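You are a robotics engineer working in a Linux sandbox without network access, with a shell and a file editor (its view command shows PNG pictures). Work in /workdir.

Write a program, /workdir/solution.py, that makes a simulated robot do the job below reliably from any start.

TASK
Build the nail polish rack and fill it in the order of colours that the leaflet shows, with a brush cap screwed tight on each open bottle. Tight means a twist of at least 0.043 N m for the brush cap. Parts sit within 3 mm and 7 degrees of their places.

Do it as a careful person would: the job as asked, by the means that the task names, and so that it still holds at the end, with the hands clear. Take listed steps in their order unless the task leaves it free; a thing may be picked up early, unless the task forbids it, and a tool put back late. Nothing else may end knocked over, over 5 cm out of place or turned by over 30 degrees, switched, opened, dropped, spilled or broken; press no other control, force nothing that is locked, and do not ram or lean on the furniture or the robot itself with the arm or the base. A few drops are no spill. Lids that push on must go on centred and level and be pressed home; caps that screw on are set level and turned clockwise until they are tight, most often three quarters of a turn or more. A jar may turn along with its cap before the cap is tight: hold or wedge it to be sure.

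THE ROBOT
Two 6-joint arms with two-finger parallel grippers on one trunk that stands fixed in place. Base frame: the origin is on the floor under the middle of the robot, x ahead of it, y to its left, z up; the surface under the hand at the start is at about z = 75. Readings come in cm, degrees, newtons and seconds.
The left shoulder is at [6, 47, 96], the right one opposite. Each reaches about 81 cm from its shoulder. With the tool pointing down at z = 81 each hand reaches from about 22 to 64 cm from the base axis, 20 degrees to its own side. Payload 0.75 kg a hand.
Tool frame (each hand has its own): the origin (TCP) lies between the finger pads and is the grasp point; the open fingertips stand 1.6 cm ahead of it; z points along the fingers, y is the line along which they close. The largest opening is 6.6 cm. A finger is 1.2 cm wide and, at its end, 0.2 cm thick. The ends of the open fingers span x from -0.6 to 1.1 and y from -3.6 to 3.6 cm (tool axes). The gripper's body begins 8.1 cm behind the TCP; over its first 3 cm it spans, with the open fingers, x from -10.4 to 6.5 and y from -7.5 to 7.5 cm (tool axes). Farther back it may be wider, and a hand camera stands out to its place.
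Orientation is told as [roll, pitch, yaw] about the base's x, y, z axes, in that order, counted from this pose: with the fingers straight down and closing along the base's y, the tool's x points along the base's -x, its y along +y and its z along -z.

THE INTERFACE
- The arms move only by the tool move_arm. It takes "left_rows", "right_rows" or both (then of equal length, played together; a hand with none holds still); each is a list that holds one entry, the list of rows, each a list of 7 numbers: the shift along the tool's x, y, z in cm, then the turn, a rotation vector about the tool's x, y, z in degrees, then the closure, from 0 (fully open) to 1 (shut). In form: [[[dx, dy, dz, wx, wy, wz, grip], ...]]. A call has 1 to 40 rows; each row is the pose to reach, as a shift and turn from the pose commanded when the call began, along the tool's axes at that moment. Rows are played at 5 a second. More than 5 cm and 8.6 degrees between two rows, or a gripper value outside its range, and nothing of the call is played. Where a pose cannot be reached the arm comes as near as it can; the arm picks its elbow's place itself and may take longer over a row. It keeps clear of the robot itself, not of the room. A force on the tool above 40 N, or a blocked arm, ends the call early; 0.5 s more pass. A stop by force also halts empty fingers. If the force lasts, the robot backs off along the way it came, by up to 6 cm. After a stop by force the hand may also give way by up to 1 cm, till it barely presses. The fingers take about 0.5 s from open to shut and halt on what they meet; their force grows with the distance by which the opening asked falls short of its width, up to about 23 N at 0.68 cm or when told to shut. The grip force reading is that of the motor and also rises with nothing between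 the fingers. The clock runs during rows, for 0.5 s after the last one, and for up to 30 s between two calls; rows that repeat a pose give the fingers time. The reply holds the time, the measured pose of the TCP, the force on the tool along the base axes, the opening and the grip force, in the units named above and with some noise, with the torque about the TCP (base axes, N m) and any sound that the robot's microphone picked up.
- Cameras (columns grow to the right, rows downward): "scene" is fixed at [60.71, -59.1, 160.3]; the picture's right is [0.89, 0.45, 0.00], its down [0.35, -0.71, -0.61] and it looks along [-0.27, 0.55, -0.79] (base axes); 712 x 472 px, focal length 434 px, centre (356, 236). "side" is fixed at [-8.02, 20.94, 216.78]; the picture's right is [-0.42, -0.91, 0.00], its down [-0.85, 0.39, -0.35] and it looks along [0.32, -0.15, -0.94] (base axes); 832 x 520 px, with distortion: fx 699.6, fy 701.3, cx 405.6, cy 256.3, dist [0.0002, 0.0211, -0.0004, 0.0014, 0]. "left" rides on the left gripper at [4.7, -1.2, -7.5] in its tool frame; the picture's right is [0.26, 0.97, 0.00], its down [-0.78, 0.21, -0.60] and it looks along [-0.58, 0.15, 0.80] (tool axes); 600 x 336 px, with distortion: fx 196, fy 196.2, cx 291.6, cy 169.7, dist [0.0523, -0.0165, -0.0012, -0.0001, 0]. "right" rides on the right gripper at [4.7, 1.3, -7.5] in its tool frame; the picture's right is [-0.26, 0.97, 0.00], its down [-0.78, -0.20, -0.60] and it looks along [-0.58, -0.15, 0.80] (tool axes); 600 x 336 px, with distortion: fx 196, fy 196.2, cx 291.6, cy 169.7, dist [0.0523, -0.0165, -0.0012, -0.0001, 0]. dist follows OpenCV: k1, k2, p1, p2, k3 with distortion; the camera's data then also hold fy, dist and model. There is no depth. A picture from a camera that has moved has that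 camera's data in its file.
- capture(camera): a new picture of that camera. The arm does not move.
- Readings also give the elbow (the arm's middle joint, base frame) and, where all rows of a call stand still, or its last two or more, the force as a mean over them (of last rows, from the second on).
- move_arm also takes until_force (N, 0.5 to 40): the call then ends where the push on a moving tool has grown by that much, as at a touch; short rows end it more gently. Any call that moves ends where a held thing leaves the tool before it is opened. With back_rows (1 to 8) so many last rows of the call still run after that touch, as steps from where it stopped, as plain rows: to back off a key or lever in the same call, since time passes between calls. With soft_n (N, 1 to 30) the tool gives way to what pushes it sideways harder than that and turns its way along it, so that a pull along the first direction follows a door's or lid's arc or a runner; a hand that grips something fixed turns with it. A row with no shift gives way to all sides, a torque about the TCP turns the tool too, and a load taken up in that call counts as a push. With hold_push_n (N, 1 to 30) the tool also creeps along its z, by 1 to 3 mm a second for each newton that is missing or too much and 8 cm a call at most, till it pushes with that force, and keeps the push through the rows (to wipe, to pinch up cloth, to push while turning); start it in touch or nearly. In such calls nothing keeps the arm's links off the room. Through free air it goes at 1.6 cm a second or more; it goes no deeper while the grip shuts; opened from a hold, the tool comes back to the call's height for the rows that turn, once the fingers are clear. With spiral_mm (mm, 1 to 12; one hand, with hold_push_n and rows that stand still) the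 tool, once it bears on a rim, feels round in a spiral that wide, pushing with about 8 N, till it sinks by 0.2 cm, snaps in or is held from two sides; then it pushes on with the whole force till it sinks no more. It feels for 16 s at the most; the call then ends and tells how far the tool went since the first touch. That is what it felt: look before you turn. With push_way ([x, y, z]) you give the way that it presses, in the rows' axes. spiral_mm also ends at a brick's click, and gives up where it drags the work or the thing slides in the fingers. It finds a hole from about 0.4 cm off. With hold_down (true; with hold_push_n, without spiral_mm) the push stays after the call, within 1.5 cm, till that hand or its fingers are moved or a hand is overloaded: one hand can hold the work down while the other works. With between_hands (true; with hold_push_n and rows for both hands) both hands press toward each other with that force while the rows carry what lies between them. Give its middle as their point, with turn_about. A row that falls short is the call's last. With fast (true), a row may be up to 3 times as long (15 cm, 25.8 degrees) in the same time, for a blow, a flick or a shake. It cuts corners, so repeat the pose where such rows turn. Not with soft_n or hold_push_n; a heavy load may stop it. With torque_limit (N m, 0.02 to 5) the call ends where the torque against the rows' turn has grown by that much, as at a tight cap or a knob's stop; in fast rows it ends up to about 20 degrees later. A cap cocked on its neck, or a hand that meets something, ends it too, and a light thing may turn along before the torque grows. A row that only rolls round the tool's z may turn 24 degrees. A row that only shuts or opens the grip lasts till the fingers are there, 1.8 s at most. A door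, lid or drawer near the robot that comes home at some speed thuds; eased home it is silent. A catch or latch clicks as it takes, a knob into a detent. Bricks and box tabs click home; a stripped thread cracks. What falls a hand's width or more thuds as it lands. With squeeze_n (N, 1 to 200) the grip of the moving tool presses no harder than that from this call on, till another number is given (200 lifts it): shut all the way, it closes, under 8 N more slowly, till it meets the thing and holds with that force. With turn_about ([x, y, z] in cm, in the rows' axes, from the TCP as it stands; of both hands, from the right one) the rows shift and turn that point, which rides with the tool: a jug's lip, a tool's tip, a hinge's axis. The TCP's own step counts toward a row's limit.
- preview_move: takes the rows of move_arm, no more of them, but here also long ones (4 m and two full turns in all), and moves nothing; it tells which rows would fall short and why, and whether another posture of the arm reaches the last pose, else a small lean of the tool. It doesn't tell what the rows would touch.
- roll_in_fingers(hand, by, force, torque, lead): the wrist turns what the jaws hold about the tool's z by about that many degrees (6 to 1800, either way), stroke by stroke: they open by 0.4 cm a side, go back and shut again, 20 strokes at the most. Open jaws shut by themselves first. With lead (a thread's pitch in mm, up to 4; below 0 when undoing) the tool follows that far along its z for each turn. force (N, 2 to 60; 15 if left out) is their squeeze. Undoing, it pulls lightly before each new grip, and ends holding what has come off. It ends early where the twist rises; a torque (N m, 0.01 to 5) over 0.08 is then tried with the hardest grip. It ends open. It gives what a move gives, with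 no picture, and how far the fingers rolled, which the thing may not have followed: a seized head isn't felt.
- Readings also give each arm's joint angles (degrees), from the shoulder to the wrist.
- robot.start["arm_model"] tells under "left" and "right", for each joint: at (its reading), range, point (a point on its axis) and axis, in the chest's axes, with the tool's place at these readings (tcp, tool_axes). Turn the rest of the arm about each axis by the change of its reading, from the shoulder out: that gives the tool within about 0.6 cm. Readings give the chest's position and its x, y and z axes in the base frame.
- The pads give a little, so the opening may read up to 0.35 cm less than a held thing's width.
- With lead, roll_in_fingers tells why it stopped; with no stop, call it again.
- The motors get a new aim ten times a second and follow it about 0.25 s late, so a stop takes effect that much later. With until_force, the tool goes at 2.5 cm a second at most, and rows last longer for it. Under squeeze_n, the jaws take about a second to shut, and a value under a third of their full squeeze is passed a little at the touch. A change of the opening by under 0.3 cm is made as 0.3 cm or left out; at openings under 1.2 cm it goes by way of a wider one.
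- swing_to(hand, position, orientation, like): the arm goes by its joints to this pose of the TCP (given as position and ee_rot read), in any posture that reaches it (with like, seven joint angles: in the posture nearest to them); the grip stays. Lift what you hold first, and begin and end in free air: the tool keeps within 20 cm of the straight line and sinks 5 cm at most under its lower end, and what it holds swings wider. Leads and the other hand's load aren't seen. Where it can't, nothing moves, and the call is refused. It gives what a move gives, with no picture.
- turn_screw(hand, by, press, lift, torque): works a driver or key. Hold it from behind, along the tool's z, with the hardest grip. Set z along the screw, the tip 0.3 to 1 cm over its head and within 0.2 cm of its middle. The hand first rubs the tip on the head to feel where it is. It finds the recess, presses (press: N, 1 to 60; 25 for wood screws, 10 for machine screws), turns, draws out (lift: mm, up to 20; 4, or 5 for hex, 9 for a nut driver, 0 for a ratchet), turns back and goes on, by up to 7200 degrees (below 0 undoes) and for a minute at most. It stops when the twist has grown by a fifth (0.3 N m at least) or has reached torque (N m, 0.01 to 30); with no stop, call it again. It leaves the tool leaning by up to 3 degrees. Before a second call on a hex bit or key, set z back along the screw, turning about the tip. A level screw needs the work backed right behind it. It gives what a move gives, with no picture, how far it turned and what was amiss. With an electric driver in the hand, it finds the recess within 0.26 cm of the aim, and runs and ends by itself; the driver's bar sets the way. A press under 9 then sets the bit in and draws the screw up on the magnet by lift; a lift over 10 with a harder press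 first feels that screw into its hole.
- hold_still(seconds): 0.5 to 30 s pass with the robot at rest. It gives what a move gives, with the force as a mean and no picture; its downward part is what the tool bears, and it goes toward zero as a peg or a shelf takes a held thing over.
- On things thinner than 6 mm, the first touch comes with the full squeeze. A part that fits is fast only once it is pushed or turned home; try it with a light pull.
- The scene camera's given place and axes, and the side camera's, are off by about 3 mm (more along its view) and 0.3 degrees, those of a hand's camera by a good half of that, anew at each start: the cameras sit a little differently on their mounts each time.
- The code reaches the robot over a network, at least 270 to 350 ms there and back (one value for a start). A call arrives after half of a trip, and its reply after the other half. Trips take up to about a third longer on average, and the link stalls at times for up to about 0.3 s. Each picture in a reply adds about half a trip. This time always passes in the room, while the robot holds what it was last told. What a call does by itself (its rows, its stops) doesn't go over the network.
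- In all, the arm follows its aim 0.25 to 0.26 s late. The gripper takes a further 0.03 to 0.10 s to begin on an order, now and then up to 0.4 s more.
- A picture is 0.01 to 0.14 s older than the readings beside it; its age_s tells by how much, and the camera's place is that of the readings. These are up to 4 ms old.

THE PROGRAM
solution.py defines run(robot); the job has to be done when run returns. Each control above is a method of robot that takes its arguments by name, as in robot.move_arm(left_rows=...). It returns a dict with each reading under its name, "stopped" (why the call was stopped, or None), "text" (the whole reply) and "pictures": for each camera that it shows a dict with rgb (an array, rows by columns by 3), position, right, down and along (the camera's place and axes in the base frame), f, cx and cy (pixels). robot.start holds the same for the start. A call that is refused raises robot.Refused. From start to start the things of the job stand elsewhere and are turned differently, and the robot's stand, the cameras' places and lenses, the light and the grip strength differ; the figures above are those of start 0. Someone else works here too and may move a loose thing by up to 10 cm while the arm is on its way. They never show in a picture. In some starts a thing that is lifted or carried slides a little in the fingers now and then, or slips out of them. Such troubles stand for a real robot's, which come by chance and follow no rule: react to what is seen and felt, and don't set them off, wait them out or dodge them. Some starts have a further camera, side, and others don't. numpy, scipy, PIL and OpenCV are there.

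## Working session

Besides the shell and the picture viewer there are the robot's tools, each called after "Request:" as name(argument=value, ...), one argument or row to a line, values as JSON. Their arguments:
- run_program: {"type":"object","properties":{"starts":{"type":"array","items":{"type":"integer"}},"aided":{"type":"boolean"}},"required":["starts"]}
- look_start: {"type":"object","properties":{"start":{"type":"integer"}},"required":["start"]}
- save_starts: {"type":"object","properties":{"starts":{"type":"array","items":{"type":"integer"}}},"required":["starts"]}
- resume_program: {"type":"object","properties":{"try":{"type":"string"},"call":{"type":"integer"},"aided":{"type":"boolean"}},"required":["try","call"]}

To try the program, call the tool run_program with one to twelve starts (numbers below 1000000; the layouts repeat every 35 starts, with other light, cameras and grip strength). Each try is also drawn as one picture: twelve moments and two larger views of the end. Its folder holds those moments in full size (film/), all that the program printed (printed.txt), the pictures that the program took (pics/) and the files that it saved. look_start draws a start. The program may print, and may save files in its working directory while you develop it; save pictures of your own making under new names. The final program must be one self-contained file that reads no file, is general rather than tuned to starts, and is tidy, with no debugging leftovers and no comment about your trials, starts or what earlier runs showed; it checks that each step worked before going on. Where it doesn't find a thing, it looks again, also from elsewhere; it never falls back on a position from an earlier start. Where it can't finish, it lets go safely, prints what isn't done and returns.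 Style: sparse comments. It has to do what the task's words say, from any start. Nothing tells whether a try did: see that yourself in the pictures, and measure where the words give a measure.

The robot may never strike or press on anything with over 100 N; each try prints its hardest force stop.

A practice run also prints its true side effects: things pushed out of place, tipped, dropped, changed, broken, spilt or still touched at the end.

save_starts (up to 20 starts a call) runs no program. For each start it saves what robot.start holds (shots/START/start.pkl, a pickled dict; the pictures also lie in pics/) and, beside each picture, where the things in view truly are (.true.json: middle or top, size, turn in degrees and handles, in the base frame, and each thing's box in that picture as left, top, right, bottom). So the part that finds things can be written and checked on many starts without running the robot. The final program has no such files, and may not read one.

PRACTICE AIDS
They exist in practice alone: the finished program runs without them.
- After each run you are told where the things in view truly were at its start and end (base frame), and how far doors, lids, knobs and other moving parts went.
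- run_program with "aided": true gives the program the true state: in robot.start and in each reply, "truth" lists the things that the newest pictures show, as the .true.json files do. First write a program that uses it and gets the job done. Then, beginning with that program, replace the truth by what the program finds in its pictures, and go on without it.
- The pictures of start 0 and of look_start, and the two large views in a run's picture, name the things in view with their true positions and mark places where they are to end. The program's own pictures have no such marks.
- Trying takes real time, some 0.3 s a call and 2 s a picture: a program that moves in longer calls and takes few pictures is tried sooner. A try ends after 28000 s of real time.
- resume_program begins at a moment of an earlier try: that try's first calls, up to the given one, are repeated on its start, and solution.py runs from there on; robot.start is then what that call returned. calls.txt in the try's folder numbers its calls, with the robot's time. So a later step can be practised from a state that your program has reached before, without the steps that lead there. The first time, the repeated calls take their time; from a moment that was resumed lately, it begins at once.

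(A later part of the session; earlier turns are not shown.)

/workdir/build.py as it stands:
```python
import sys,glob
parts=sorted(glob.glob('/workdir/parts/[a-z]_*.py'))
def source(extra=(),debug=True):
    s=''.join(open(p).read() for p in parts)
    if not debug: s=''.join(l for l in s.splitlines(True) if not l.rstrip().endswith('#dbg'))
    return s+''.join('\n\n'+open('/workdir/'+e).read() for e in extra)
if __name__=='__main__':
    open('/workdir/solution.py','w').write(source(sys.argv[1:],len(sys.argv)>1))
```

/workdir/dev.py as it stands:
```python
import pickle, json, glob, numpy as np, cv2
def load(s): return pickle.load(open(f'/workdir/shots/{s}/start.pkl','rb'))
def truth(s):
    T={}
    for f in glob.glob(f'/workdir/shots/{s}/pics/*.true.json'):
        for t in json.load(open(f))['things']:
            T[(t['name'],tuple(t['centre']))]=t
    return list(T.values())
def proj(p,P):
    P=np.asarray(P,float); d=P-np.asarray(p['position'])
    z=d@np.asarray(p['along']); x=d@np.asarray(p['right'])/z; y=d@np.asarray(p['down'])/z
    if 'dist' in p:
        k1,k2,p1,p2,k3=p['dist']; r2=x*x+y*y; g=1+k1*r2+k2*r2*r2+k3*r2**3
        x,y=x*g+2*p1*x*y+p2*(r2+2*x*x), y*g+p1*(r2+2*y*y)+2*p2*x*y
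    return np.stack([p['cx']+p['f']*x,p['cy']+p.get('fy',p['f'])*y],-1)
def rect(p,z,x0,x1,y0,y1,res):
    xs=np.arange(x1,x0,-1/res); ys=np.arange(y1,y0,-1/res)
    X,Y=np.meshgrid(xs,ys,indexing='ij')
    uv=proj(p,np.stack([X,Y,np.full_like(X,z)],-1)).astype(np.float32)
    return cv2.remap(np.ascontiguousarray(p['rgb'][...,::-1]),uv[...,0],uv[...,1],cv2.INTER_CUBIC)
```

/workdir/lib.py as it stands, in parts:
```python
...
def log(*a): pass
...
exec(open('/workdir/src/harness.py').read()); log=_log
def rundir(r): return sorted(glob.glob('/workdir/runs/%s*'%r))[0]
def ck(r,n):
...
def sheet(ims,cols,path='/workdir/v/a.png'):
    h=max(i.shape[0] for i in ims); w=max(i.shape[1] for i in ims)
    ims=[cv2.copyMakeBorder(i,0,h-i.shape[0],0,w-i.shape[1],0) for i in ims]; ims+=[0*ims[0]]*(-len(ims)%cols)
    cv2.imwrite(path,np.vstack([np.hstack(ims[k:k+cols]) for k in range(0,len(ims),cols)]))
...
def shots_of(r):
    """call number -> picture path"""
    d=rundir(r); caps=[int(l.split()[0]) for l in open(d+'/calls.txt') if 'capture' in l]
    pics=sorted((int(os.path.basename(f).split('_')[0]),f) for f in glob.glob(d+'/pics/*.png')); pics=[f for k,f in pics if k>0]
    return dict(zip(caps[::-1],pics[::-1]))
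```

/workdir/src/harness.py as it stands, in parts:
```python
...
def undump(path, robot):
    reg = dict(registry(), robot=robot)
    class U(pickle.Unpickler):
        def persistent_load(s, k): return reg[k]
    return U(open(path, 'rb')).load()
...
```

Request:
resume_program(
  try="041_start23",
  call=603,
)

```text
start 23: the program ran to its end; ended at 1501 s after 80 calls; force stops 0; side effects: none; picture: runs/047_start23/film.png
truly, at the start (base frame, cm): polish rack base middle [42.1, 7.0, 75.7], turned -3.0 degrees; stepped side middle [36.9, 24.5, 80.1], turned -90.0 degrees; stepped side middle [52.1, 24.5, 80.1], turned -90.0 degrees; pocket tier middle [35.0, 39.5, 76.4], turned -90.0 degrees; pocket tier middle [41.5, 45.8, 76.4], turned -96.0 degrees; pocket tier middle [54.7, 43.0, 76.4], turned -142.0 degrees; polish bottle middle [49.6, -11.0, 79.1], turned -75.0 degrees; polish bottle middle [44.6, -12.4, 79.1], turned 176.0 degrees; polish bottle middle [42.7, -19.5, 79.1], turned 156.0 degrees; polish bottle middle [65.1, -23.9, 76.3], turned 166.0 degrees; polish bottle middle [32.4, -31.5, 78.0], turned 25.0 degrees; polish bottle middle [31.6, -43.0, 76.3], turned -26.0 degrees; polish bottle middle [26.5, -25.2, 76.3], turned -81.0 degrees; polish bottle middle [39.7, -13.1, 78.0], turned -43.0 degrees; polish bottle middle [34.3, -11.6, 78.0], turned -21.0 degrees; brush cap middle [59.2, -7.6, 75.9], turned 142.0 degrees
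truly, at the end (base frame, cm): polish rack base middle [35.3, 1.3, 75.7], turned -2.0 degrees; stepped side middle [43.5, 2.2, 79.9], turned -2.0 degrees; stepped side middle [27.1, 2.7, 79.9], turned -2.0 degrees; pocket tier middle [35.3, 2.4, 81.1], turned 178.0 degrees; pocket tier middle [35.1, -2.2, 78.5], turned -1.0 degrees; pocket tier middle [35.4, 7.1, 83.7], turned -2.0 degrees; polish bottle middle [30.4, -2.1, 81.6], turned 90.0 degrees; polish bottle middle [35.1, -2.2, 81.6], turned -179.0 degrees; polish bottle middle [39.9, -2.3, 81.6], turned -1.0 degrees; polish bottle middle [30.4, 2.6, 84.2], turned 89.0 degrees; polish bottle middle [35.3, 2.4, 83.1], turned 175.0 degrees; polish bottle middle [40.0, 2.2, 84.2], turned 179.0 degrees; polish bottle middle [30.5, 7.3, 85.7], turned 88.0 degrees; polish bottle middle [35.5, 7.2, 85.7], turned 88.0 degrees; polish bottle middle [40.2, 6.9, 85.7], turned 89.0 degrees; brush cap middle [59.2, -7.6, 75.9], turned 142.0 degrees
Trouble: the cap is not where it was.
```

```bash
cd /workdir; ./lg 047_start23 "twister|rolled|idle|TROUBLE|stopped|== ck|LEG|sunk|END|rough|find |settle|at grasp|Error| cap |^\[" | cut -c1-150
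```

```text
idle [.03 .04 .05 .05 .03]
twister [.01 -.05 .09] 4.18 F [3. -3. 5.] w 4.18
rolled -97.37 365.00 felt -.007 tq .031 [-.03 .01 -.09] [.06 -.02 -.07] F [-9. 14. 2.] w 1.67
rolled -48.64 414.00 felt -.007 tq .029 [-.05 . -.13] [.06 .01 -.1 ] F [-3. 4. 5.] w 1.67
rolled .29 463.00 felt .014 tq .048 [-.07 -.03 -.18] [.05 .08 -.15] F [-2. 4. 5.] w 1.67
rolled 49.02 512.00 felt -.022 tq .014 [-.11 -.03 -.22] [.11 -. -.19] F [-. 3. 6.] w 1.67
rolled 97.69 561.00 felt -.006 tq .028 [-.13 -.04 -.27] [.05 .01 -.25] F [7. -6. 10.] w 1.67
rolled 145.78 609.31 felt .012 tq .044 [-.11 -.05 -.31] [-.04 .03 -.29] F [10. -15. 13.] w 1.67
== ck 624 stroke t=1352 cpu=1
twister [-.08 .01 -.08] 4.15 F [2. -4. 5.] w 4.15
rolled -97.40 658.31 felt -.003 tq .031 [.01 .01 -.3 ] [-.04 -.02 -.3 ] F [-8. 9. 4.] w 1.63
rolled -79.61 676.31 felt -.015 tq .018 [.03 -.01 -.32] [-.04 .04 -.32] F [3. -3. 8.] w 1.63
rolled -61.92 694.31 felt -.047 tq -.015 [.03 -.02 -.34] [-.01 .03 -.34] F [-8. 12. 3.] w 1.63
rolled -44.22 712.31 felt .036 tq .067 [.02 -.03 -.35] [.04 .03 -.35] F [3. -3. 9.] w 1.63
rolled -26.74 730.31 felt .108 tq .139 [.01 -.06 -.37] [.01 .05 -.37] F [-6. 9. 6.] w 1.63
rolled -19.92 738.31 felt .172 tq .203 [-. -.08 -.38] [.04 .05 -.38] F [-1. 3. 9.] w 1.63
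== ck 641 stroke t=1391 cpu=1
== ck 641 screwed t=1391 cpu=1
LEG cap right 11.46 11.46 ROUGH False w 3.80 tilts 49.12 48.32 [-.05 4.6 -.09 4.5 ] [72.68 -17.32 75.76] 88.33
 cap b3.5 n49 s0.60 x0 
 cap b1.3 n63 s0.45 x9 NO
 cap b10.0 n63 s0.54 x1 NO
TROUBLE the cap is not where it was 647
== ck 647 trouble t=1406 cpu=3
 settle cap [.65 .84]
 cap b1.0 n105 s0.85 x3 
LEG cap right 12.75 12.75 ROUGH False w 3.84 tilts 48.00 47.37 [-.04 4.64 -.1 4.54] [72.63 -17.32 75.69] 91.29
 cap b3.4 n69 s0.96 x0 
 cap b1.1 n63 s0.70 x10 
at grasp [. .01 .13] F [8. 3. 3.] w 4.69
rough 3.84 3.60
 pinned cap .48 .43 .83
 pinned cap .48 .44 .83
find cap True [40.69 -30.78 76.51] 91.36
END cap [-.34 .04 .01] 1.92 
== ck 683 carried cap t=1500 cpu=14
[41.06 -29.12 76.47]
```

```bash
cd /workdir; python3 build.py src/harness.py src/dev.py; cp -r parts parts_048
```

```text
(no output)
```

Request:
run_program(
  starts=[35,36,37,38,39,40,41,42,43,44,45,46],
)

```text
start 35: the program ran to its end; ended at 2546 s after 1260 calls; force stops 0; side effects: none; picture: runs/048_start35/film.png
truly, at the start (base frame, cm): polish rack base middle [45.8, 4.4, 75.7], turned -94.0 degrees; stepped side middle [36.7, 26.3, 80.1], turned -89.0 degrees; stepped side middle [51.9, 26.5, 80.1], turned -89.0 degrees; pocket tier middle [32.2, 46.2, 76.4], turned -100.0 degrees; pocket tier middle [43.6, 41.4, 76.4], turned -89.0 degrees; pocket tier middle [61.9, 42.1, 76.3], turned 9.0 degrees; polish bottle middle [64.7, -28.7, 76.3], turned -128.0 degrees; polish bottle middle [32.4, -16.6, 79.1], turned -138.0 degrees; polish bottle middle [29.7, -27.0, 79.1], turned -17.0 degrees; polish bottle middle [48.7, -10.7, 79.1], turned 122.0 degrees; polish bottle middle [39.3, -14.2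, 78.0], turned 162.0 degrees; polish bottle middle [34.9, -34.3, 79.1], turned 93.0 degrees; polish bottle middle [42.3, -38.0, 78.0], turned 32.0 degrees; polish bottle middle [51.6, -26.6, 78.0], turned -70.0 degrees; polish bottle middle [44.8, -23.2, 78.0], turned -4.0 degrees; brush cap middle [57.3, -4.9, 75.9], turned 126.0 degrees
truly, at the end (base frame, cm): polish rack base middle [35.2, 3.5, 75.7], turned -4.0 degrees; stepped side middle [43.4, 4.1, 79.9], turned -4.0 degrees; stepped side middle [27.1, 5.3, 79.9], turned -4.0 degrees; pocket tier middle [34.9, 0.0, 78.5], turned 176.0 degrees; pocket tier middle [35.2, 4.7, 81.1], turned 175.0 degrees; pocket tier middle [35.6, 9.4, 83.7], turned -5.0 degrees; polish bottle middle [30.1, 0.3, 81.6], turned -5.0 degrees; polish bottle middle [34.8, -0.1, 81.6], turned -94.0 degrees; polish bottle middle [39.6, -0.4, 81.6], turned -5.0 degrees; polish bottle middle [30.5, 5.1, 84.2], turned 175.0 degrees; polish bottle middle [35.2, 4.7, 83.1], turned 82.0 degrees; polish bottle middle [40.1, 4.3, 84.2], turned 85.0 degrees; polish bottle middle [30.8, 9.8, 85.7], turned 172.0 degrees; polish bottle middle [35.6, 9.4, 85.7], turned -98.0 degrees; polish bottle middle [40.4, 9.1, 85.7], turned -94.0 degrees; brush cap middle [40.4, 9.1, 87.5], turned 149.0 degrees
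Trouble: the tier is not where it was.
Trouble: the tier does not take the brown bottle.
Trouble: a pose is out of reach.
Trouble: the cap has slid in the fingers.
DONE []

start 36: the program ran to its end; ended at 2128 s after 1041 calls; force stops 0; side effects: none; picture: runs/048_start36/film.png
truly, at the start (base frame, cm): polish rack base middle [36.6, 0.1, 75.7], turned 94.0 degrees; stepped side middle [31.3, 21.0, 80.1], turned -94.0 degrees; stepped side middle [46.4, 19.8, 80.1], turned -94.0 degrees; pocket tier middle [30.6, 36.1, 76.4], turned -94.0 degrees; pocket tier middle [39.5, 35.4, 76.4], turned -94.0 degrees; pocket tier middle [53.6, 29.7, 76.4], turned -176.0 degrees; polish bottle middle [31.9, -34.2, 79.1], turned 1.0 degrees; polish bottle middle [45.1, -17.2, 79.1], turned -24.0 degrees; polish bottle middle [54.0, -30.1, 79.1], turned -131.0 degrees; polish bottle middle [25.3, -49.3, 76.3], turned -35.0 degrees; polish bottle middle [38.8, -12.9, 76.3], turned 160.0 degrees; polish bottle middle [31.8, -16.9, 79.1], turned 84.0 degrees; polish bottle middle [44.3, -26.5, 78.0], turned 163.0 degrees; polish bottle middle [43.8, -31.5, 78.0], turned 71.0 degrees; polish bottle middle [31.8, -24.7, 78.0], turned -117.0 degrees; brush cap middle [54.6, -18.5, 76.5], turned 104.0 degrees
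truly, at the end (base frame, cm): polish rack base middle [31.4, 0.9, 75.7], turned 74.0 degrees; stepped side middle [27.9, -6.6, 79.9], turned 73.0 degrees; stepped side middle [32.6, 9.1, 79.9], turned 73.0 degrees; pocket tier middle [25.8, 2.6, 83.7], turned 73.0 degrees; pocket tier middle [30.3, 1.2, 81.1], turned 73.0 degrees; pocket tier middle [34.8, -0.2, 78.5], turned 73.0 degrees; polish bottle middle [33.4, -4.7, 81.6], turned -109.0 degrees; polish bottle middle [34.8, -0.1, 81.6], turned -109.0 degrees; polish bottle middle [36.2, 4.4, 81.6], turned -106.0 degrees; polish bottle middle [28.9, -3.5, 84.2], turned -107.0 degrees; polish bottle middle [30.3, 1.2, 83.1], turned -108.0 degrees; polish bottle middle [31.7, 5.9, 84.2], turned -17.0 degrees; polish bottle middle [24.4, -2.0, 85.7], turned 159.0 degrees; polish bottle middle [25.8, 2.6, 85.7], turned -110.0 degrees; polish bottle middle [27.2, 7.2, 85.7], turned -110.0 degrees; brush cap middle [25.8, 2.6, 87.5], turned -34.0 degrees
Trouble: the tier is not where it was.
DONE []

start 37: the program ran to its end; ended at 2227 s after 1074 calls; force stops 0; side effects: none; picture: runs/048_start37/film.png
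truly, at the start (base frame, cm): polish rack base middle [45.3, -2.7, 75.7], turned -91.0 degrees; stepped side middle [33.1, 16.3, 80.1], turned -89.0 degrees; stepped side middle [48.3, 16.5, 80.1], turned -89.0 degrees; pocket tier middle [30.9, 31.3, 76.4], turned -89.0 degrees; pocket tier middle [39.9, 31.4, 76.4], turned -89.0 degrees; pocket tier middle [48.9, 31.6, 76.4], turned -89.0 degrees; polish bottle middle [58.2, -44.1, 76.3], turned 102.0 degrees; polish bottle middle [39.7, -29.0, 79.1], turned -119.0 degrees; polish bottle middle [30.4, -37.3, 79.1], turned 76.0 degrees; polish bottle middle [39.6, -46.8, 79.1], turned 139.0 degrees; polish bottle middle [24.8, -39.1, 78.0], turned 173.0 degrees; polish bottle middle [34.1, -32.6, 79.1], turned 24.0 degrees; polish bottle middle [25.2, -44.4, 78.0], turned -79.0 degrees; polish bottle middle [33.3, -47.5, 78.0], turned 32.0 degrees; polish bottle middle [43.8, -40.5, 78.0], turned 165.0 degrees; brush cap middle [55.0, -14.8, 75.9], turned -153.0 degrees
truly, at the end (base frame, cm): polish rack base middle [31.2, -0.8, 75.7], turned -101.0 degrees; stepped side middle [30.8, -9.0, 79.9], turned -101.0 degrees; stepped side middle [33.9, 7.1, 79.9], turned -101.0 degrees; pocket tier middle [37.0, -1.8, 83.7], turned 79.0 degrees; pocket tier middle [27.8, -0.1, 78.5], turned -101.0 degrees; pocket tier middle [32.3, -1.0, 81.1], turned 79.0 degrees; polish bottle middle [28.8, 4.7, 81.6], turned 169.0 degrees; polish bottle middle [27.8, -0.1, 81.6], turned -11.0 degrees; polish bottle middle [27.0, -4.8, 81.6], turned 79.0 degrees; polish bottle middle [33.2, 3.8, 84.2], turned -11.0 degrees; polish bottle middle [32.3, -1.0, 83.1], turned 166.0 degrees; polish bottle middle [31.4, -5.7,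 84.2], turned -11.0 degrees; polish bottle middle [37.9, 3.0, 85.7], turned -102.0 degrees; polish bottle middle [37.0, -1.8, 85.7], turned 76.0 degrees; polish bottle middle [36.1, -6.5, 85.7], turned 75.0 degrees; brush cap middle [37.9, 3.0, 87.5], turned -153.0 degrees
Trouble: the brown bottle cannot be made out in the fingers.
DONE []

start 38: the program ran to its end; ended at 2168 s after 1045 calls; force stops 0; side effects: none; picture: runs/048_start38/film.png
truly, at the start (base frame, cm): polish rack base middle [45.5, -0.8, 75.7], turned -98.0 degrees; stepped side middle [36.3, 21.5, 80.1], turned -91.0 degrees; stepped side middle [51.5, 21.3, 80.1], turned -91.0 degrees; pocket tier middle [36.6, 37.0, 76.4], turned -94.0 degrees; pocket tier middle [43.6, 36.4, 76.4], turned -91.0 degrees; pocket tier middle [58.4, 36.9, 76.4], turned -21.0 degrees; polish bottle middle [35.0, -10.9, 76.3], turned 125.0 degrees; polish bottle middle [42.8, -21.3, 79.1], turned -7.0 degrees; polish bottle middle [33.1, -42.5, 79.1], turned -96.0 degrees; polish bottle middle [47.2, -34.6, 79.1], turned 31.0 degrees; polish bottle middle [71.7, -31.5, 77.4], turned 36.0 degrees; polish bottle middle [50.0, -25.1, 79.1], turned -157.0 degrees; polish bottle middle [53.7, -37.9, 78.0], turned 150.0 degrees; polish bottle middle [43.7, -43.2, 78.0], turned 62.0 degrees; polish bottle middle [63.0, -30.5, 76.3], turned -157.0 degrees; brush cap middle [60.8, -21.3, 75.9], turned -42.0 degrees
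truly, at the end (base frame, cm): polish rack base middle [36.2, 1.2, 75.7], turned -9.0 degrees; stepped side middle [44.4, 1.1, 79.9], turned -9.0 degrees; stepped side middle [28.2, 3.6, 79.9], turned -9.0 degrees; pocket tier middle [35.6, -2.3, 78.5], turned 171.0 degrees; pocket tier middle [36.3, 2.4, 81.1], turned 171.0 degrees; pocket tier middle [37.0, 7.0, 83.7], turned 171.0 degrees; polish bottle middle [30.8, -1.6, 81.6], turned -99.0 degrees; polish bottle middle [35.6, -2.3, 81.6], turned -98.0 degrees; polish bottle middle [40.3, -3.0, 81.6], turned -9.0 degrees; polish bottle middle [31.6, 3.1, 84.2], turned 171.0 degrees; polish bottle middle [36.3, 2.4, 83.1], turned 77.0 degrees; polish bottle middle [41.0, 1.7, 84.2], turned 171.0 degrees; polish bottle middle [32.3, 7.8, 85.7], turned 78.0 degrees; polish bottle middle [37.0, 7.0, 85.7], turned 78.0 degrees; polish bottle middle [41.8, 6.2, 85.7], turned 77.0 degrees; brush cap middle [32.3, 7.8, 87.5], turned -34.0 degrees
Trouble: the side has slid in the fingers.
Trouble: the yellow bottle is not where it was.
Trouble: the cap is not where it was.
DONE []

start 39: the program ran to its end; ended at 1986 s after 945 calls; force stops 0; side effects: none; picture: runs/048_start39/film.png
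truly, at the start (base frame, cm): polish rack base middle [38.7, -10.8, 75.7], turned 96.0 degrees; stepped side middle [32.9, 9.1, 80.1], turned -87.0 degrees; stepped side middle [48.1, 9.8, 80.1], turned -87.0 degrees; pocket tier middle [26.4, 27.0, 76.4], turned 86.0 degrees; pocket tier middle [39.3, 24.4, 76.4], turned -87.0 degrees; pocket tier middle [53.4, 25.0, 76.4], turned 137.0 degrees; polish bottle middle [46.2, -49.6, 79.1], turned -119.0 degrees; polish bottle middle [32.9, -46.2, 79.1], turned -69.0 degrees; polish bottle middle [26.0, -20.5, 76.3], turned 76.0 degrees; polish bottle middle [24.6, -37.4, 79.1], turned 134.0 degrees; polish bottle middle [41.6, -35.1, 78.0], turned 85.0 degrees; polish bottle middle [30.3, -52.8, 79.1], turned -158.0 degrees; polish bottle middle [27.9, -45.6, 78.0], turned 11.0 degrees; polish bottle middle [38.6, -25.9, 78.0], turned -76.0 degrees; polish bottle middle [38.2, -45.4, 78.0], turned 82.0 degrees; brush cap middle [48.5, -31.3, 76.5], turned 93.0 degrees
truly, at the end (base frame, cm): polish rack base middle [36.6, -5.7, 75.7], turned 94.0 degrees; stepped side middle [36.0, -13.9, 79.9], turned 94.0 degrees; stepped side middle [34.8, 2.4, 79.9], turned 94.0 degrees; pocket tier middle [35.4, -5.7, 81.1], turned 94.0 degrees; pocket tier middle [40.1, -5.4, 78.5], turned 94.0 degrees; pocket tier middle [30.7, -6.2, 83.7], turned 94.0 degrees; polish bottle middle [40.4, -10.1, 81.6], turned -176.0 degrees; polish bottle middle [40.2, -5.4, 81.6], turned 4.0 degrees; polish bottle middle [39.7, -0.6, 81.6], turned 4.0 degrees; polish bottle middle [35.7, -10.6, 84.2], turned 95.0 degrees; polish bottle middle [35.4, -5.7, 83.1], turned 92.0 degrees; polish bottle middle [35.0, -0.9, 84.2], turned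 4.0 degrees; polish bottle middle [31.0, -10.9, 85.7], turned -89.0 degrees; polish bottle middle [30.7, -6.2, 85.7], turned -89.0 degrees; polish bottle middle [30.3, -1.4, 85.7], turned 92.0 degrees; brush cap middle [31.0, -10.9, 87.5], turned 151.0 degrees
DONE []

start 40: the program ran to its end; ended at 2877 s after 1347 calls; force stops 0; side effects: none; picture: runs/048_start40/film.png
truly, at the start (base frame, cm): polish rack base middle [35.8, -3.4, 75.7], turned -90.0 degrees; stepped side middle [27.8, 15.4, 80.1], turned -90.0 degrees; stepped side middle [43.0, 15.3, 80.1], turned -90.0 degrees; pocket tier middle [26.0, 30.4, 76.4], turned -90.0 degrees; pocket tier middle [35.0, 30.4, 76.4], turned -90.0 degrees; pocket tier middle [47.2, 34.0, 76.4], turned 140.0 degrees; polish bottle middle [35.4, -37.7, 79.1], turned -108.0 degrees; polish bottle middle [19.9, -52.8, 76.3], turned 68.0 degrees; polish bottle middle [29.0, -46.6, 79.1], turned -57.0 degrees; polish bottle middle [36.4, -31.6, 79.1], turned -1.0 degrees; polish bottle middle [25.5, -41.6, 78.0], turned 98.0 degrees; polish bottle middle [38.3, -43.3, 79.1], turned 29.0 degrees; polish bottle middle [50.7, -45.1, 77.7], turned -127.0 degrees; polish bottle middle [32.7, -17.1, 76.3], turned 41.0 degrees; polish bottle middle [28.6, -32.4, 78.0], turned 169.0 degrees; brush cap middle [45.7, -17.1, 75.9], turned -127.0 degrees
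truly, at the end (base frame, cm): polish rack base middle [31.0, -1.1, 75.7], turned -101.0 degrees; stepped side middle [30.6, -9.3, 79.9], turned -101.0 degrees; stepped side middle [33.7, 6.8, 79.9], turned -101.0 degrees; pocket tier middle [32.2, -1.3, 81.1], turned -101.0 degrees; pocket tier middle [27.5, -0.4, 78.5], turned -101.0 degrees; pocket tier middle [36.8, -2.2, 83.7], turned -101.0 degrees; polish bottle middle [28.5, 4.2, 81.6], turned 79.0 degrees; polish bottle middle [27.5, -0.5, 81.6], turned 169.0 degrees; polish bottle middle [26.6, -5.2, 81.6], turned -10.0 degrees; polish bottle middle [33.1, 3.3, 84.2], turned -101.0 degrees; polish bottle middle [32.2, -1.4, 83.1], turned 168.0 degrees; polish bottle middle [31.2, -6.1, 84.2], turned 169.0 degrees; polish bottle middle [37.7, 2.5, 85.7], turned -13.0 degrees; polish bottle middle [36.8, -2.2, 85.7], turned 76.0 degrees; polish bottle middle [35.8, -6.9, 85.7], turned 75.0 degrees; brush cap middle [37.7, 2.5, 87.5], turned -165.0 degrees
Trouble: the brown bottle cannot be made out in the fingers.
Trouble: the brown bottle is not where it was.
Trouble: the orange bottle cannot be made out in the fingers.
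Trouble: the orange bottle has slid in the fingers.
Trouble: the orange bottle is not where it was.
Trouble: the orange bottle has slipped out of the fingers.
Trouble: the cap has slid in the fingers.
Trouble: the cap is not where it was.
DONE []

start 41: the program ran to its end; ended at 2359 s after 1129 calls; force stops 0; side effects: none; picture: runs/048_start41/film.png
truly, at the start (base frame, cm): polish rack base middle [47.0, -2.4, 75.7], turned -97.0 degrees; stepped side middle [42.7, 14.3, 80.1], turned -88.0 degrees; stepped side middle [57.8, 14.8, 80.1], turned -88.0 degrees; pocket tier middle [38.1, 26.0, 76.4], turned 91.0 degrees; pocket tier middle [49.1, 32.9, 76.4], turned -72.0 degrees; pocket tier middle [67.6, 27.7, 76.3], turned 145.0 degrees; polish bottle middle [44.8, -40.1, 79.1], turned -146.0 degrees; polish bottle middle [57.7, -46.5, 79.1], turned 83.0 degrees; polish bottle middle [50.3, -40.6, 79.1], turned -165.0 degrees; polish bottle middle [43.3, -47.8, 79.1], turned -118.0 degrees; polish bottle middle [50.7, -27.2, 78.0], turned -4.0 degrees; polish bottle middle [52.8, -35.9, 79.1], turned -160.0 degrees; polish bottle middle [43.7, -31.5, 78.0], turned -122.0 degrees; polish bottle middle [51.8, -20.9, 78.0], turned 34.0 degrees; polish bottle middle [33.6, -17.5, 76.3], turned 141.0 degrees; brush cap middle [62.5, -17.5, 75.9], turned 22.0 degrees
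truly, at the end (base frame, cm): polish rack base middle [39.6, -3.2, 75.7], turned 95.0 degrees; stepped side middle [39.0, -11.5, 79.9], turned 95.0 degrees; stepped side middle [37.8, 4.9, 79.9], turned 94.0 degrees; pocket tier middle [38.4, -3.3, 81.1], turned -86.0 degrees; pocket tier middle [43.1, -3.0, 78.5], turned 95.0 degrees; pocket tier middle [33.7, -3.7, 83.7], turned 94.0 degrees; polish bottle middle [43.5, -7.7, 81.6], turned 5.0 degrees; polish bottle middle [43.1, -2.9, 81.6], turned -85.0 degrees; polish bottle middle [42.7, 1.8, 81.6], turned 94.0 degrees; polish bottle middle [38.7, -8.1, 84.2], turned 94.0 degrees; polish bottle middle [38.4, -3.3, 83.1], turned 91.0 degrees; polish bottle middle [37.9, 1.4, 84.2], turned -86.0 degrees; polish bottle middle [34.1, -8.5, 85.7], turned -179.0 degrees; polish bottle middle [33.7, -3.6, 85.7], turned 93.0 degrees; polish bottle middle [33.4, 1.1, 85.7], turned -179.0 degrees; brush cap middle [33.7, -3.6, 87.5], turned 95.0 degrees
Trouble: the brown bottle is not where it was.
Trouble: the red bottle cannot be made out in the fingers.
Trouble: the cap has slipped out of the fingers.
DONE []

start 42: the program ran to its end; ended at 2033 s after 979 calls; force stops 0; side effects: none; picture: runs/048_start42/film.png
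truly, at the start (base frame, cm): polish rack base middle [40.2, -1.7, 75.7], turned -87.0 degrees; stepped side middle [31.6, 20.6, 80.1], turned -93.0 degrees; stepped side middle [46.8, 19.7, 80.1], turned -93.0 degrees; pocket tier middle [28.7, 37.2, 76.4], turned 84.0 degrees; pocket tier middle [39.5, 31.6, 76.4], turned 102.0 degrees; pocket tier middle [53.8, 36.3, 76.4], turned 128.0 degrees; polish bottle middle [38.9, -26.0, 79.1], turned 164.0 degrees; polish bottle middle [35.6, -19.4, 79.1], turned -154.0 degrees; polish bottle middle [26.9, -11.8, 76.3], turned -44.0 degrees; polish bottle middle [53.3, -42.0, 79.1], turned 121.0 degrees; polish bottle middle [44.1, -29.6, 78.0], turned -150.0 degrees; polish bottle middle [31.9, -31.5, 79.1], turned -90.0 degrees; polish bottle middle [26.9, -46.6, 76.3], turned -89.0 degrees; polish bottle middle [37.0, -46.2, 76.3], turned 105.0 degrees; polish bottle middle [26.7, -36.5, 78.0], turned -158.0 degrees; brush cap middle [55.8, -2.8, 76.0], turned 167.0 degrees
truly, at the end (base frame, cm): polish rack base middle [31.5, 2.9, 75.7], turned -95.0 degrees; stepped side middle [33.4, 10.9, 79.9], turned -95.0 degrees; stepped side middle [31.9, -5.4, 79.9], turned -95.0 degrees; pocket tier middle [32.6, 2.8, 81.1], turned 85.0 degrees; pocket tier middle [28.0, 3.2, 78.5], turned 85.0 degrees; pocket tier middle [37.3, 2.3, 83.7], turned -95.0 degrees; polish bottle middle [28.4, 8.0, 81.6], turned -5.0 degrees; polish bottle middle [28.0, 3.2, 81.6], turned -96.0 degrees; polish bottle middle [27.6, -1.7, 81.6], turned 86.0 degrees; polish bottle middle [33.0, 7.5, 84.2], turned 175.0 degrees; polish bottle middle [32.6, 2.8, 83.1], turned 82.0 degrees; polish bottle middle [32.1, -1.9, 84.2], turned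 -95.0 degrees; polish bottle middle [37.7, 7.0, 85.7], turned 175.0 degrees; polish bottle middle [37.2, 2.3, 85.7], turned 83.0 degrees; polish bottle middle [36.8, -2.5, 85.7], turned -9.0 degrees; brush cap middle [37.7, 7.0, 87.5], turned -154.0 degrees
Trouble: the tier has slipped out of the fingers.
Trouble: the blue bottle is not where it was.
Trouble: the yellow bottle is not where it was.
DONE []

start 43: the program ran to its end; ended at 2059 s after 991 calls; force stops 0; side effects: none; picture: runs/048_start43/film.png
truly, at the start (base frame, cm): polish rack base middle [34.4, -6.1, 75.7], turned -97.0 degrees; stepped side middle [27.0, 10.0, 80.1], turned -91.0 degrees; stepped side middle [42.2, 9.7, 80.1], turned -91.0 degrees; pocket tier middle [27.5, 33.9, 76.4], turned -102.0 degrees; pocket tier middle [34.5, 24.9, 76.4], turned -91.0 degrees; pocket tier middle [46.8, 25.3, 76.4], turned 45.0 degrees; polish bottle middle [29.1, -52.1, 79.1], turned 54.0 degrees; polish bottle middle [43.4, -41.1, 79.1], turned -33.0 degrees; polish bottle middle [38.1, -25.6, 79.1], turned 40.0 degrees; polish bottle middle [23.4, -34.6, 79.1], turned -3.0 degrees; polish bottle middle [21.3, -23.8, 77.6], turned -158.0 degrees; polish bottle middle [37.5, -46.9, 79.1], turned -156.0 degrees; polish bottle middle [30.8, -41.2, 78.0], turned 42.0 degrees; polish bottle middle [24.4, -29.7, 78.0], turned -79.0 degrees; polish bottle middle [31.7, -35.4, 78.0], turned -141.0 degrees; brush cap middle [48.8, -24.7, 75.9], turned 151.0 degrees
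truly, at the end (base frame, cm): polish rack base middle [31.1, -7.1, 75.7], turned -90.0 degrees; stepped side middle [32.4, -15.3, 79.9], turned -90.0 degrees; stepped side middle [32.3, 1.1, 79.9], turned -90.0 degrees; pocket tier middle [27.6, -7.1, 78.5], turned -90.0 degrees; pocket tier middle [32.4, -7.0, 81.1], turned -90.0 degrees; pocket tier middle [37.1, -7.0, 83.7], turned -90.0 degrees; polish bottle middle [27.6, -2.3, 81.6], turned 0.0 degrees; polish bottle middle [27.6, -7.1, 81.6], turned 178.0 degrees; polish bottle middle [27.6, -11.9, 81.6], turned 90.0 degrees; polish bottle middle [32.4, -2.2, 84.2], turned 0.0 degrees; polish bottle middle [32.4, -7.0, 83.1], turned -3.0 degrees; polish bottle middle [32.3, -11.8, 84.2], turned 90.0 degrees; polish bottle middle [37.1, -2.3, 85.7], turned 0.0 degrees; polish bottle middle [37.1, -7.1, 85.7], turned -180.0 degrees; polish bottle middle [37.0, -11.8, 85.7], turned -94.0 degrees; brush cap middle [37.0, -11.8, 87.5], turned 163.0 degrees
Trouble: the tier has slipped out of the fingers.
Trouble: the tier does not take the teal bottle.
DONE []

start 44: the program ran to its end; ended at 3548 s after 1581 calls; force stops 0; side effects: none; picture: runs/048_start44/film.png
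truly, at the start (base frame, cm): polish rack base middle [46.3, 0.5, 75.7], turned -74.0 degrees; stepped side middle [41.4, 21.1, 80.1], turned -90.0 degrees; stepped side middle [56.6, 21.0, 80.1], turned -90.0 degrees; pocket tier middle [37.7, 33.6, 76.4], turned -89.0 degrees; pocket tier middle [50.2, 40.7, 76.4], turned -87.0 degrees; pocket tier middle [68.5, 32.3, 76.2], turned -149.0 degrees; polish bottle middle [41.9, -49.6, 76.3], turned -33.0 degrees; polish bottle middle [46.8, -21.8, 79.1], turned 79.0 degrees; polish bottle middle [40.6, -25.8, 79.1], turned 121.0 degrees; polish bottle middle [63.8, -30.7, 79.1], turned 114.0 degrees; polish bottle middle [50.0, -26.2, 78.0], turned -1.0 degrees; polish bottle middle [49.1, -39.5, 79.1], turned -93.0 degrees; polish bottle middle [39.7, -43.1, 78.0], turned -177.0 degrees; polish bottle middle [51.4, -31.3, 78.0], turned 8.0 degrees; polish bottle middle [40.9, -32.7, 78.0], turned -130.0 degrees; brush cap middle [60.7, -14.8, 76.5], turned -179.0 degrees
truly, at the end (base frame, cm): polish rack base middle [39.9, 2.9, 75.7], turned -4.0 degrees; stepped side middle [48.2, 3.5, 79.9], turned -4.0 degrees; stepped side middle [31.8, 4.7, 79.9], turned -4.0 degrees; pocket tier middle [40.0, 4.1, 81.1], turned 176.0 degrees; pocket tier middle [39.7, -0.5, 78.5], turned -4.0 degrees; pocket tier middle [40.3, 8.8, 83.7], turned 176.0 degrees; polish bottle middle [34.9, -0.2, 81.6], turned 176.0 degrees; polish bottle middle [39.8, -0.5, 81.6], turned 86.0 degrees; polish bottle middle [44.4, -0.9, 81.6], turned -94.0 degrees; polish bottle middle [35.2, 4.4, 84.2], turned 86.0 degrees; polish bottle middle [40.0, 4.1, 83.1], turned -7.0 degrees; polish bottle middle [44.8, 3.8, 84.2], turned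 -95.0 degrees; polish bottle middle [35.6, 9.1, 85.7], turned 175.0 degrees; polish bottle middle [40.4, 8.8, 85.7], turned -4.0 degrees; polish bottle middle [45.1, 8.4, 85.7], turned -98.0 degrees; brush cap middle [40.0, 4.1, 84.9], turned -81.0 degrees
Trouble: the purple bottle has slid in the fingers.
Trouble: the tier does not take the purple bottle.
Trouble: the tier does not take the green bottle.
Trouble: the tier does not take the yellow bottle.
Trouble: the cap is not where it was.
Trouble: the cap is missing.
Trouble: the cap is not where it was.
Trouble: the cap cannot be taken.
Trouble: the cap cannot be taken.
DONE ['the purple bottle has no tight cap']

start 45: the program ran to its end; ended at 2444 s after 1161 calls; force stops 0; side effects: none; picture: runs/048_start45/film.png
truly, at the start (base frame, cm): polish rack base middle [40.1, -8.3, 75.7], turned -91.0 degrees; stepped side middle [33.6, 15.1, 80.1], turned -88.0 degrees; stepped side middle [48.8, 15.5, 80.1], turned -88.0 degrees; pocket tier middle [31.3, 30.1, 76.4], turned -88.0 degrees; pocket tier middle [40.3, 30.3, 76.4], turned -88.0 degrees; pocket tier middle [54.3, 33.7, 76.4], turned 142.0 degrees; polish bottle middle [25.5, -15.7, 76.3], turned 83.0 degrees; polish bottle middle [43.7, -22.5, 79.1], turned -52.0 degrees; polish bottle middle [31.8, -33.3, 79.1], turned -31.0 degrees; polish bottle middle [25.3, -42.2, 79.1], turned -140.0 degrees; polish bottle middle [25.4, -31.6, 78.0], turned 75.0 degrees; polish bottle middle [39.0, -32.7, 79.1], turned -162.0 degrees; polish bottle middle [20.4, -50.5, 76.3], turned -91.0 degrees; polish bottle middle [30.5, -40.4, 78.0], turned 70.0 degrees; polish bottle middle [34.6, -23.0, 78.0], turned -111.0 degrees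; brush cap middle [52.9, -9.2, 75.9], turned -173.0 degrees
truly, at the end (base frame, cm): polish rack base middle [31.0, -1.9, 75.7], turned -13.0 degrees; stepped side middle [39.2, -2.7, 79.9], turned -14.0 degrees; stepped side middle [23.3, 1.1, 79.9], turned -14.0 degrees; pocket tier middle [31.3, -0.8, 81.1], turned 166.0 degrees; pocket tier middle [30.2, -5.4, 78.5], turned 167.0 degrees; pocket tier middle [32.3, 3.7, 83.7], turned -13.0 degrees; polish bottle middle [25.5, -4.3, 81.6], turned 166.0 degrees; polish bottle middle [30.2, -5.4, 81.6], turned -105.0 degrees; polish bottle middle [34.7, -6.6, 81.6], turned -103.0 degrees; polish bottle middle [26.7, 0.3, 84.2], turned -104.0 degrees; polish bottle middle [31.3, -0.8, 83.1], turned -107.0 degrees; polish bottle middle [35.8, -2.0, 84.2], turned -14.0 degrees; polish bottle middle [27.7, 4.8, 85.7], turned -107.0 degrees; polish bottle middle [32.3, 3.7, 85.7], turned 73.0 degrees; polish bottle middle [37.0, 2.6, 85.7], turned 163.0 degrees; brush cap middle [31.3, -0.8, 84.9], turned -69.0 degrees
Trouble: the base is not between the fingers.
Trouble: the base is not where it was.
Trouble: the side does not come to rest.
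Trouble: the cap is not where it was.
DONE []

start 46: the program ran to its end; ended at 3107 s after 1481 calls; force stops 0; side effects: none; picture: runs/048_start46/film.png
truly, at the start (base frame, cm): polish rack base middle [48.7, 9.6, 75.7], turned 179.0 degrees; stepped side middle [41.4, 30.4, 80.1], turned -92.0 degrees; stepped side middle [56.6, 30.0, 80.1], turned -92.0 degrees; pocket tier middle [41.1, 52.7, 76.4], turned -111.0 degrees; pocket tier middle [52.0, 45.2, 76.4], turned 91.0 degrees; pocket tier middle [57.9, 45.0, 76.4], turned -92.0 degrees; polish bottle middle [50.7, -8.4, 79.1], turned -107.0 degrees; polish bottle middle [61.2, -19.9, 79.1], turned 80.0 degrees; polish bottle middle [64.4, -26.5, 79.1], turned 32.0 degrees; polish bottle middle [54.6, -31.2, 79.1], turned -171.0 degrees; polish bottle middle [31.3, -14.7, 76.3], turned 97.0 degrees; polish bottle middle [49.6, -32.9, 79.1], turned -51.0 degrees; polish bottle middle [38.6, -14.1, 78.0], turned 62.0 degrees; polish bottle middle [47.7, -24.8, 78.0], turned -54.0 degrees; polish bottle middle [68.4, -32.2, 76.3], turned -45.0 degrees; brush cap middle [63.1, 3.2, 75.9], turned -99.0 degrees
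truly, at the end (base frame, cm): polish rack base middle [38.1, 6.2, 75.7], turned 91.0 degrees; stepped side middle [37.0, -2.0, 79.9], turned 91.0 degrees; stepped side middle [36.8, 14.4, 79.9], turned 91.0 degrees; pocket tier middle [41.6, 6.2, 78.5], turned 91.0 degrees; pocket tier middle [36.9, 6.2, 81.1], turned -89.0 degrees; pocket tier middle [32.2, 6.1, 83.7], turned 90.0 degrees; polish bottle middle [41.6, 1.3, 81.6], turned -179.0 degrees; polish bottle middle [41.5, 6.2, 81.6], turned 91.0 degrees; polish bottle middle [41.6, 11.0, 81.6], turned 90.0 degrees; polish bottle middle [37.1, 1.4, 84.2], turned -89.0 degrees; polish bottle middle [36.9, 6.2, 83.1], turned -93.0 degrees; polish bottle middle [36.9, 11.0, 84.2], turned -179.0 degrees; polish bottle middle [32.2, 1.3, 85.7], turned 87.0 degrees; polish bottle middle [32.3, 6.0, 85.7], turned 90.0 degrees; polish bottle middle [32.3, 11.0, 85.7], turned -90.0 degrees; brush cap middle [59.9, 25.7, 75.9], turned -17.0 degrees
Trouble: the cap is not where it was.
Trouble: the cap is not between the fingers.
Trouble: the cap on the pink bottle does not tighten.
Trouble: the tier does not take the pink bottle.
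Trouble: the pink bottle has no cap where the fingers feel for it.
Trouble: the pink bottle has no cap where the fingers feel for it.
Trouble: the pink bottle has no cap where the fingers feel for it.
DONE ['the pink bottle has no tight cap']
```

```bash
cd /workdir; cat > v/tw.py <<'EOF'
import sys, glob, re
for d in sorted(glob.glob('/workdir/runs/%s*' % sys.argv[1])):
    out, last, sunk = [], [], ''
    for l in open(d + '/log.txt'):
        if l.startswith('rolled'): w = l.split(); last.append((float(w[2]), float(w[4])))
        if l.startswith('idle'): last = []
        if l.startswith('END cap'): sunk = re.search(r'\[(.*?)\] *(\S+)', l); sunk = 'z%s/%.0f' % (sunk.group(1).split()[2], float(sunk.group(2)))
        if 'screwed' in l: out.append('%s %d (%s)' % (sunk, last[-1][0], ' '.join('%d' % (100 * f) for _, f in last[-3:])))
    print(d[-2:], ' | '.join(out))
EOF
python3 v/tw.py 048; cat > v/ends.py <<'EOF'
from lib import *
ims = []
for d in sorted(glob.glob('/workdir/runs/%s*' % sys.argv[1]))[int(sys.argv[2]):int(sys.argv[3])]:
    W = undump(sorted(glob.glob(d + '/ck_*'))[-1], None).world
    f = sorted(glob.glob(d + '/pics/*.png'), key=lambda f: int(os.path.basename(f).split('_')[0]))[-2]
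    im = cv2.imread(f); cv2.putText(im, d[-7:], (5, 20), 0, .7, (0, 255, 255), 2); ims.append(im[:300, 60:540])
sheet(ims, 3)
EOF
./py v/ends.py 048 0 12; ls runs/048_start35/film | head -20
```

```text
35 z0.06/4 731 (2 6 14) | z-0.09/1 734 (-1 6 15) | z0.07/4 736 (0 11 13) | z0.09/1 732 (-2 6 22)
36 z0.26/5 759 (5 4 9) | z-0.06/1 747 (-2 13 23) | z-0.1/2 733 (3 6 10) | z0.1/2 734 (1 8 15)
37 z-0.1/1 733 (2 5 11) | z0.48/16 847 (7 5 6) | z-0.15/3 740 (3 4 10) | z-0.05/2 739 (3 10 18)
38 z0.04/1 761 (4 2 11) | z-0.15/0 733 (0 6 17) | z0.28/1 745 (-2 3 19) | z-0.11/1 744 (9 11 19)
39 z-0.15/1 745 (3 3 16) | z-0.09/1 740 (5 9 16) | z0.03/1 723 (5 5 8) | z0.13/1 740 (11 4 7)
40 z-0.06/2 721 (5 8 13) | z-0.1/3 741 (8 3 9) | z-0.13/2 733 (4 7 13) | z-0.04/2 731 (7 5 13)
41 z0.08/3 742 (8 5 15) | z-0.05/3 740 (8 9 18) | z-0.09/0 741 (7 6 10) | z-0.11/0 733 (1 9 17)
42 z-0.04/2 724 (8 4 7) | z0.07/2 743 (2 4 16) | z-0.17/1 746 (4 6 8) | z0.21/2 740 (7 7 12)
43 z0.03/3 749 (3 6 17) | z-0.12/6 744 (1 4 14) | z-0.16/1 741 (6 5 13) | z-0.12/1 736 (4 5 15)
44 z-0.12/2 734 (2 5 13) | z-0.08/2 741 (11 1 10) | z0.27/10 816 (3 4 14)
45 z-0.13/1 733 (0 4 16) | z-0.08/1 741 (8 4 10) | z-0.17/1 734 (-1 11 14) | z-0.08/1 733 (4 11 19)
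46 z-0.24/3 732 (3 2 15) | z-0.06/1 733 (-1 5 19) | z0.09/2 731 (2 6 20)
00_0s.png
01_48s.png
02_121s.png
03_258s.png
04_402s.png
05_617s.png
06_849s.png
07_1050s.png
08_1291s.png
09_1768s.png
10_2179s.png
11_2546s.png
```

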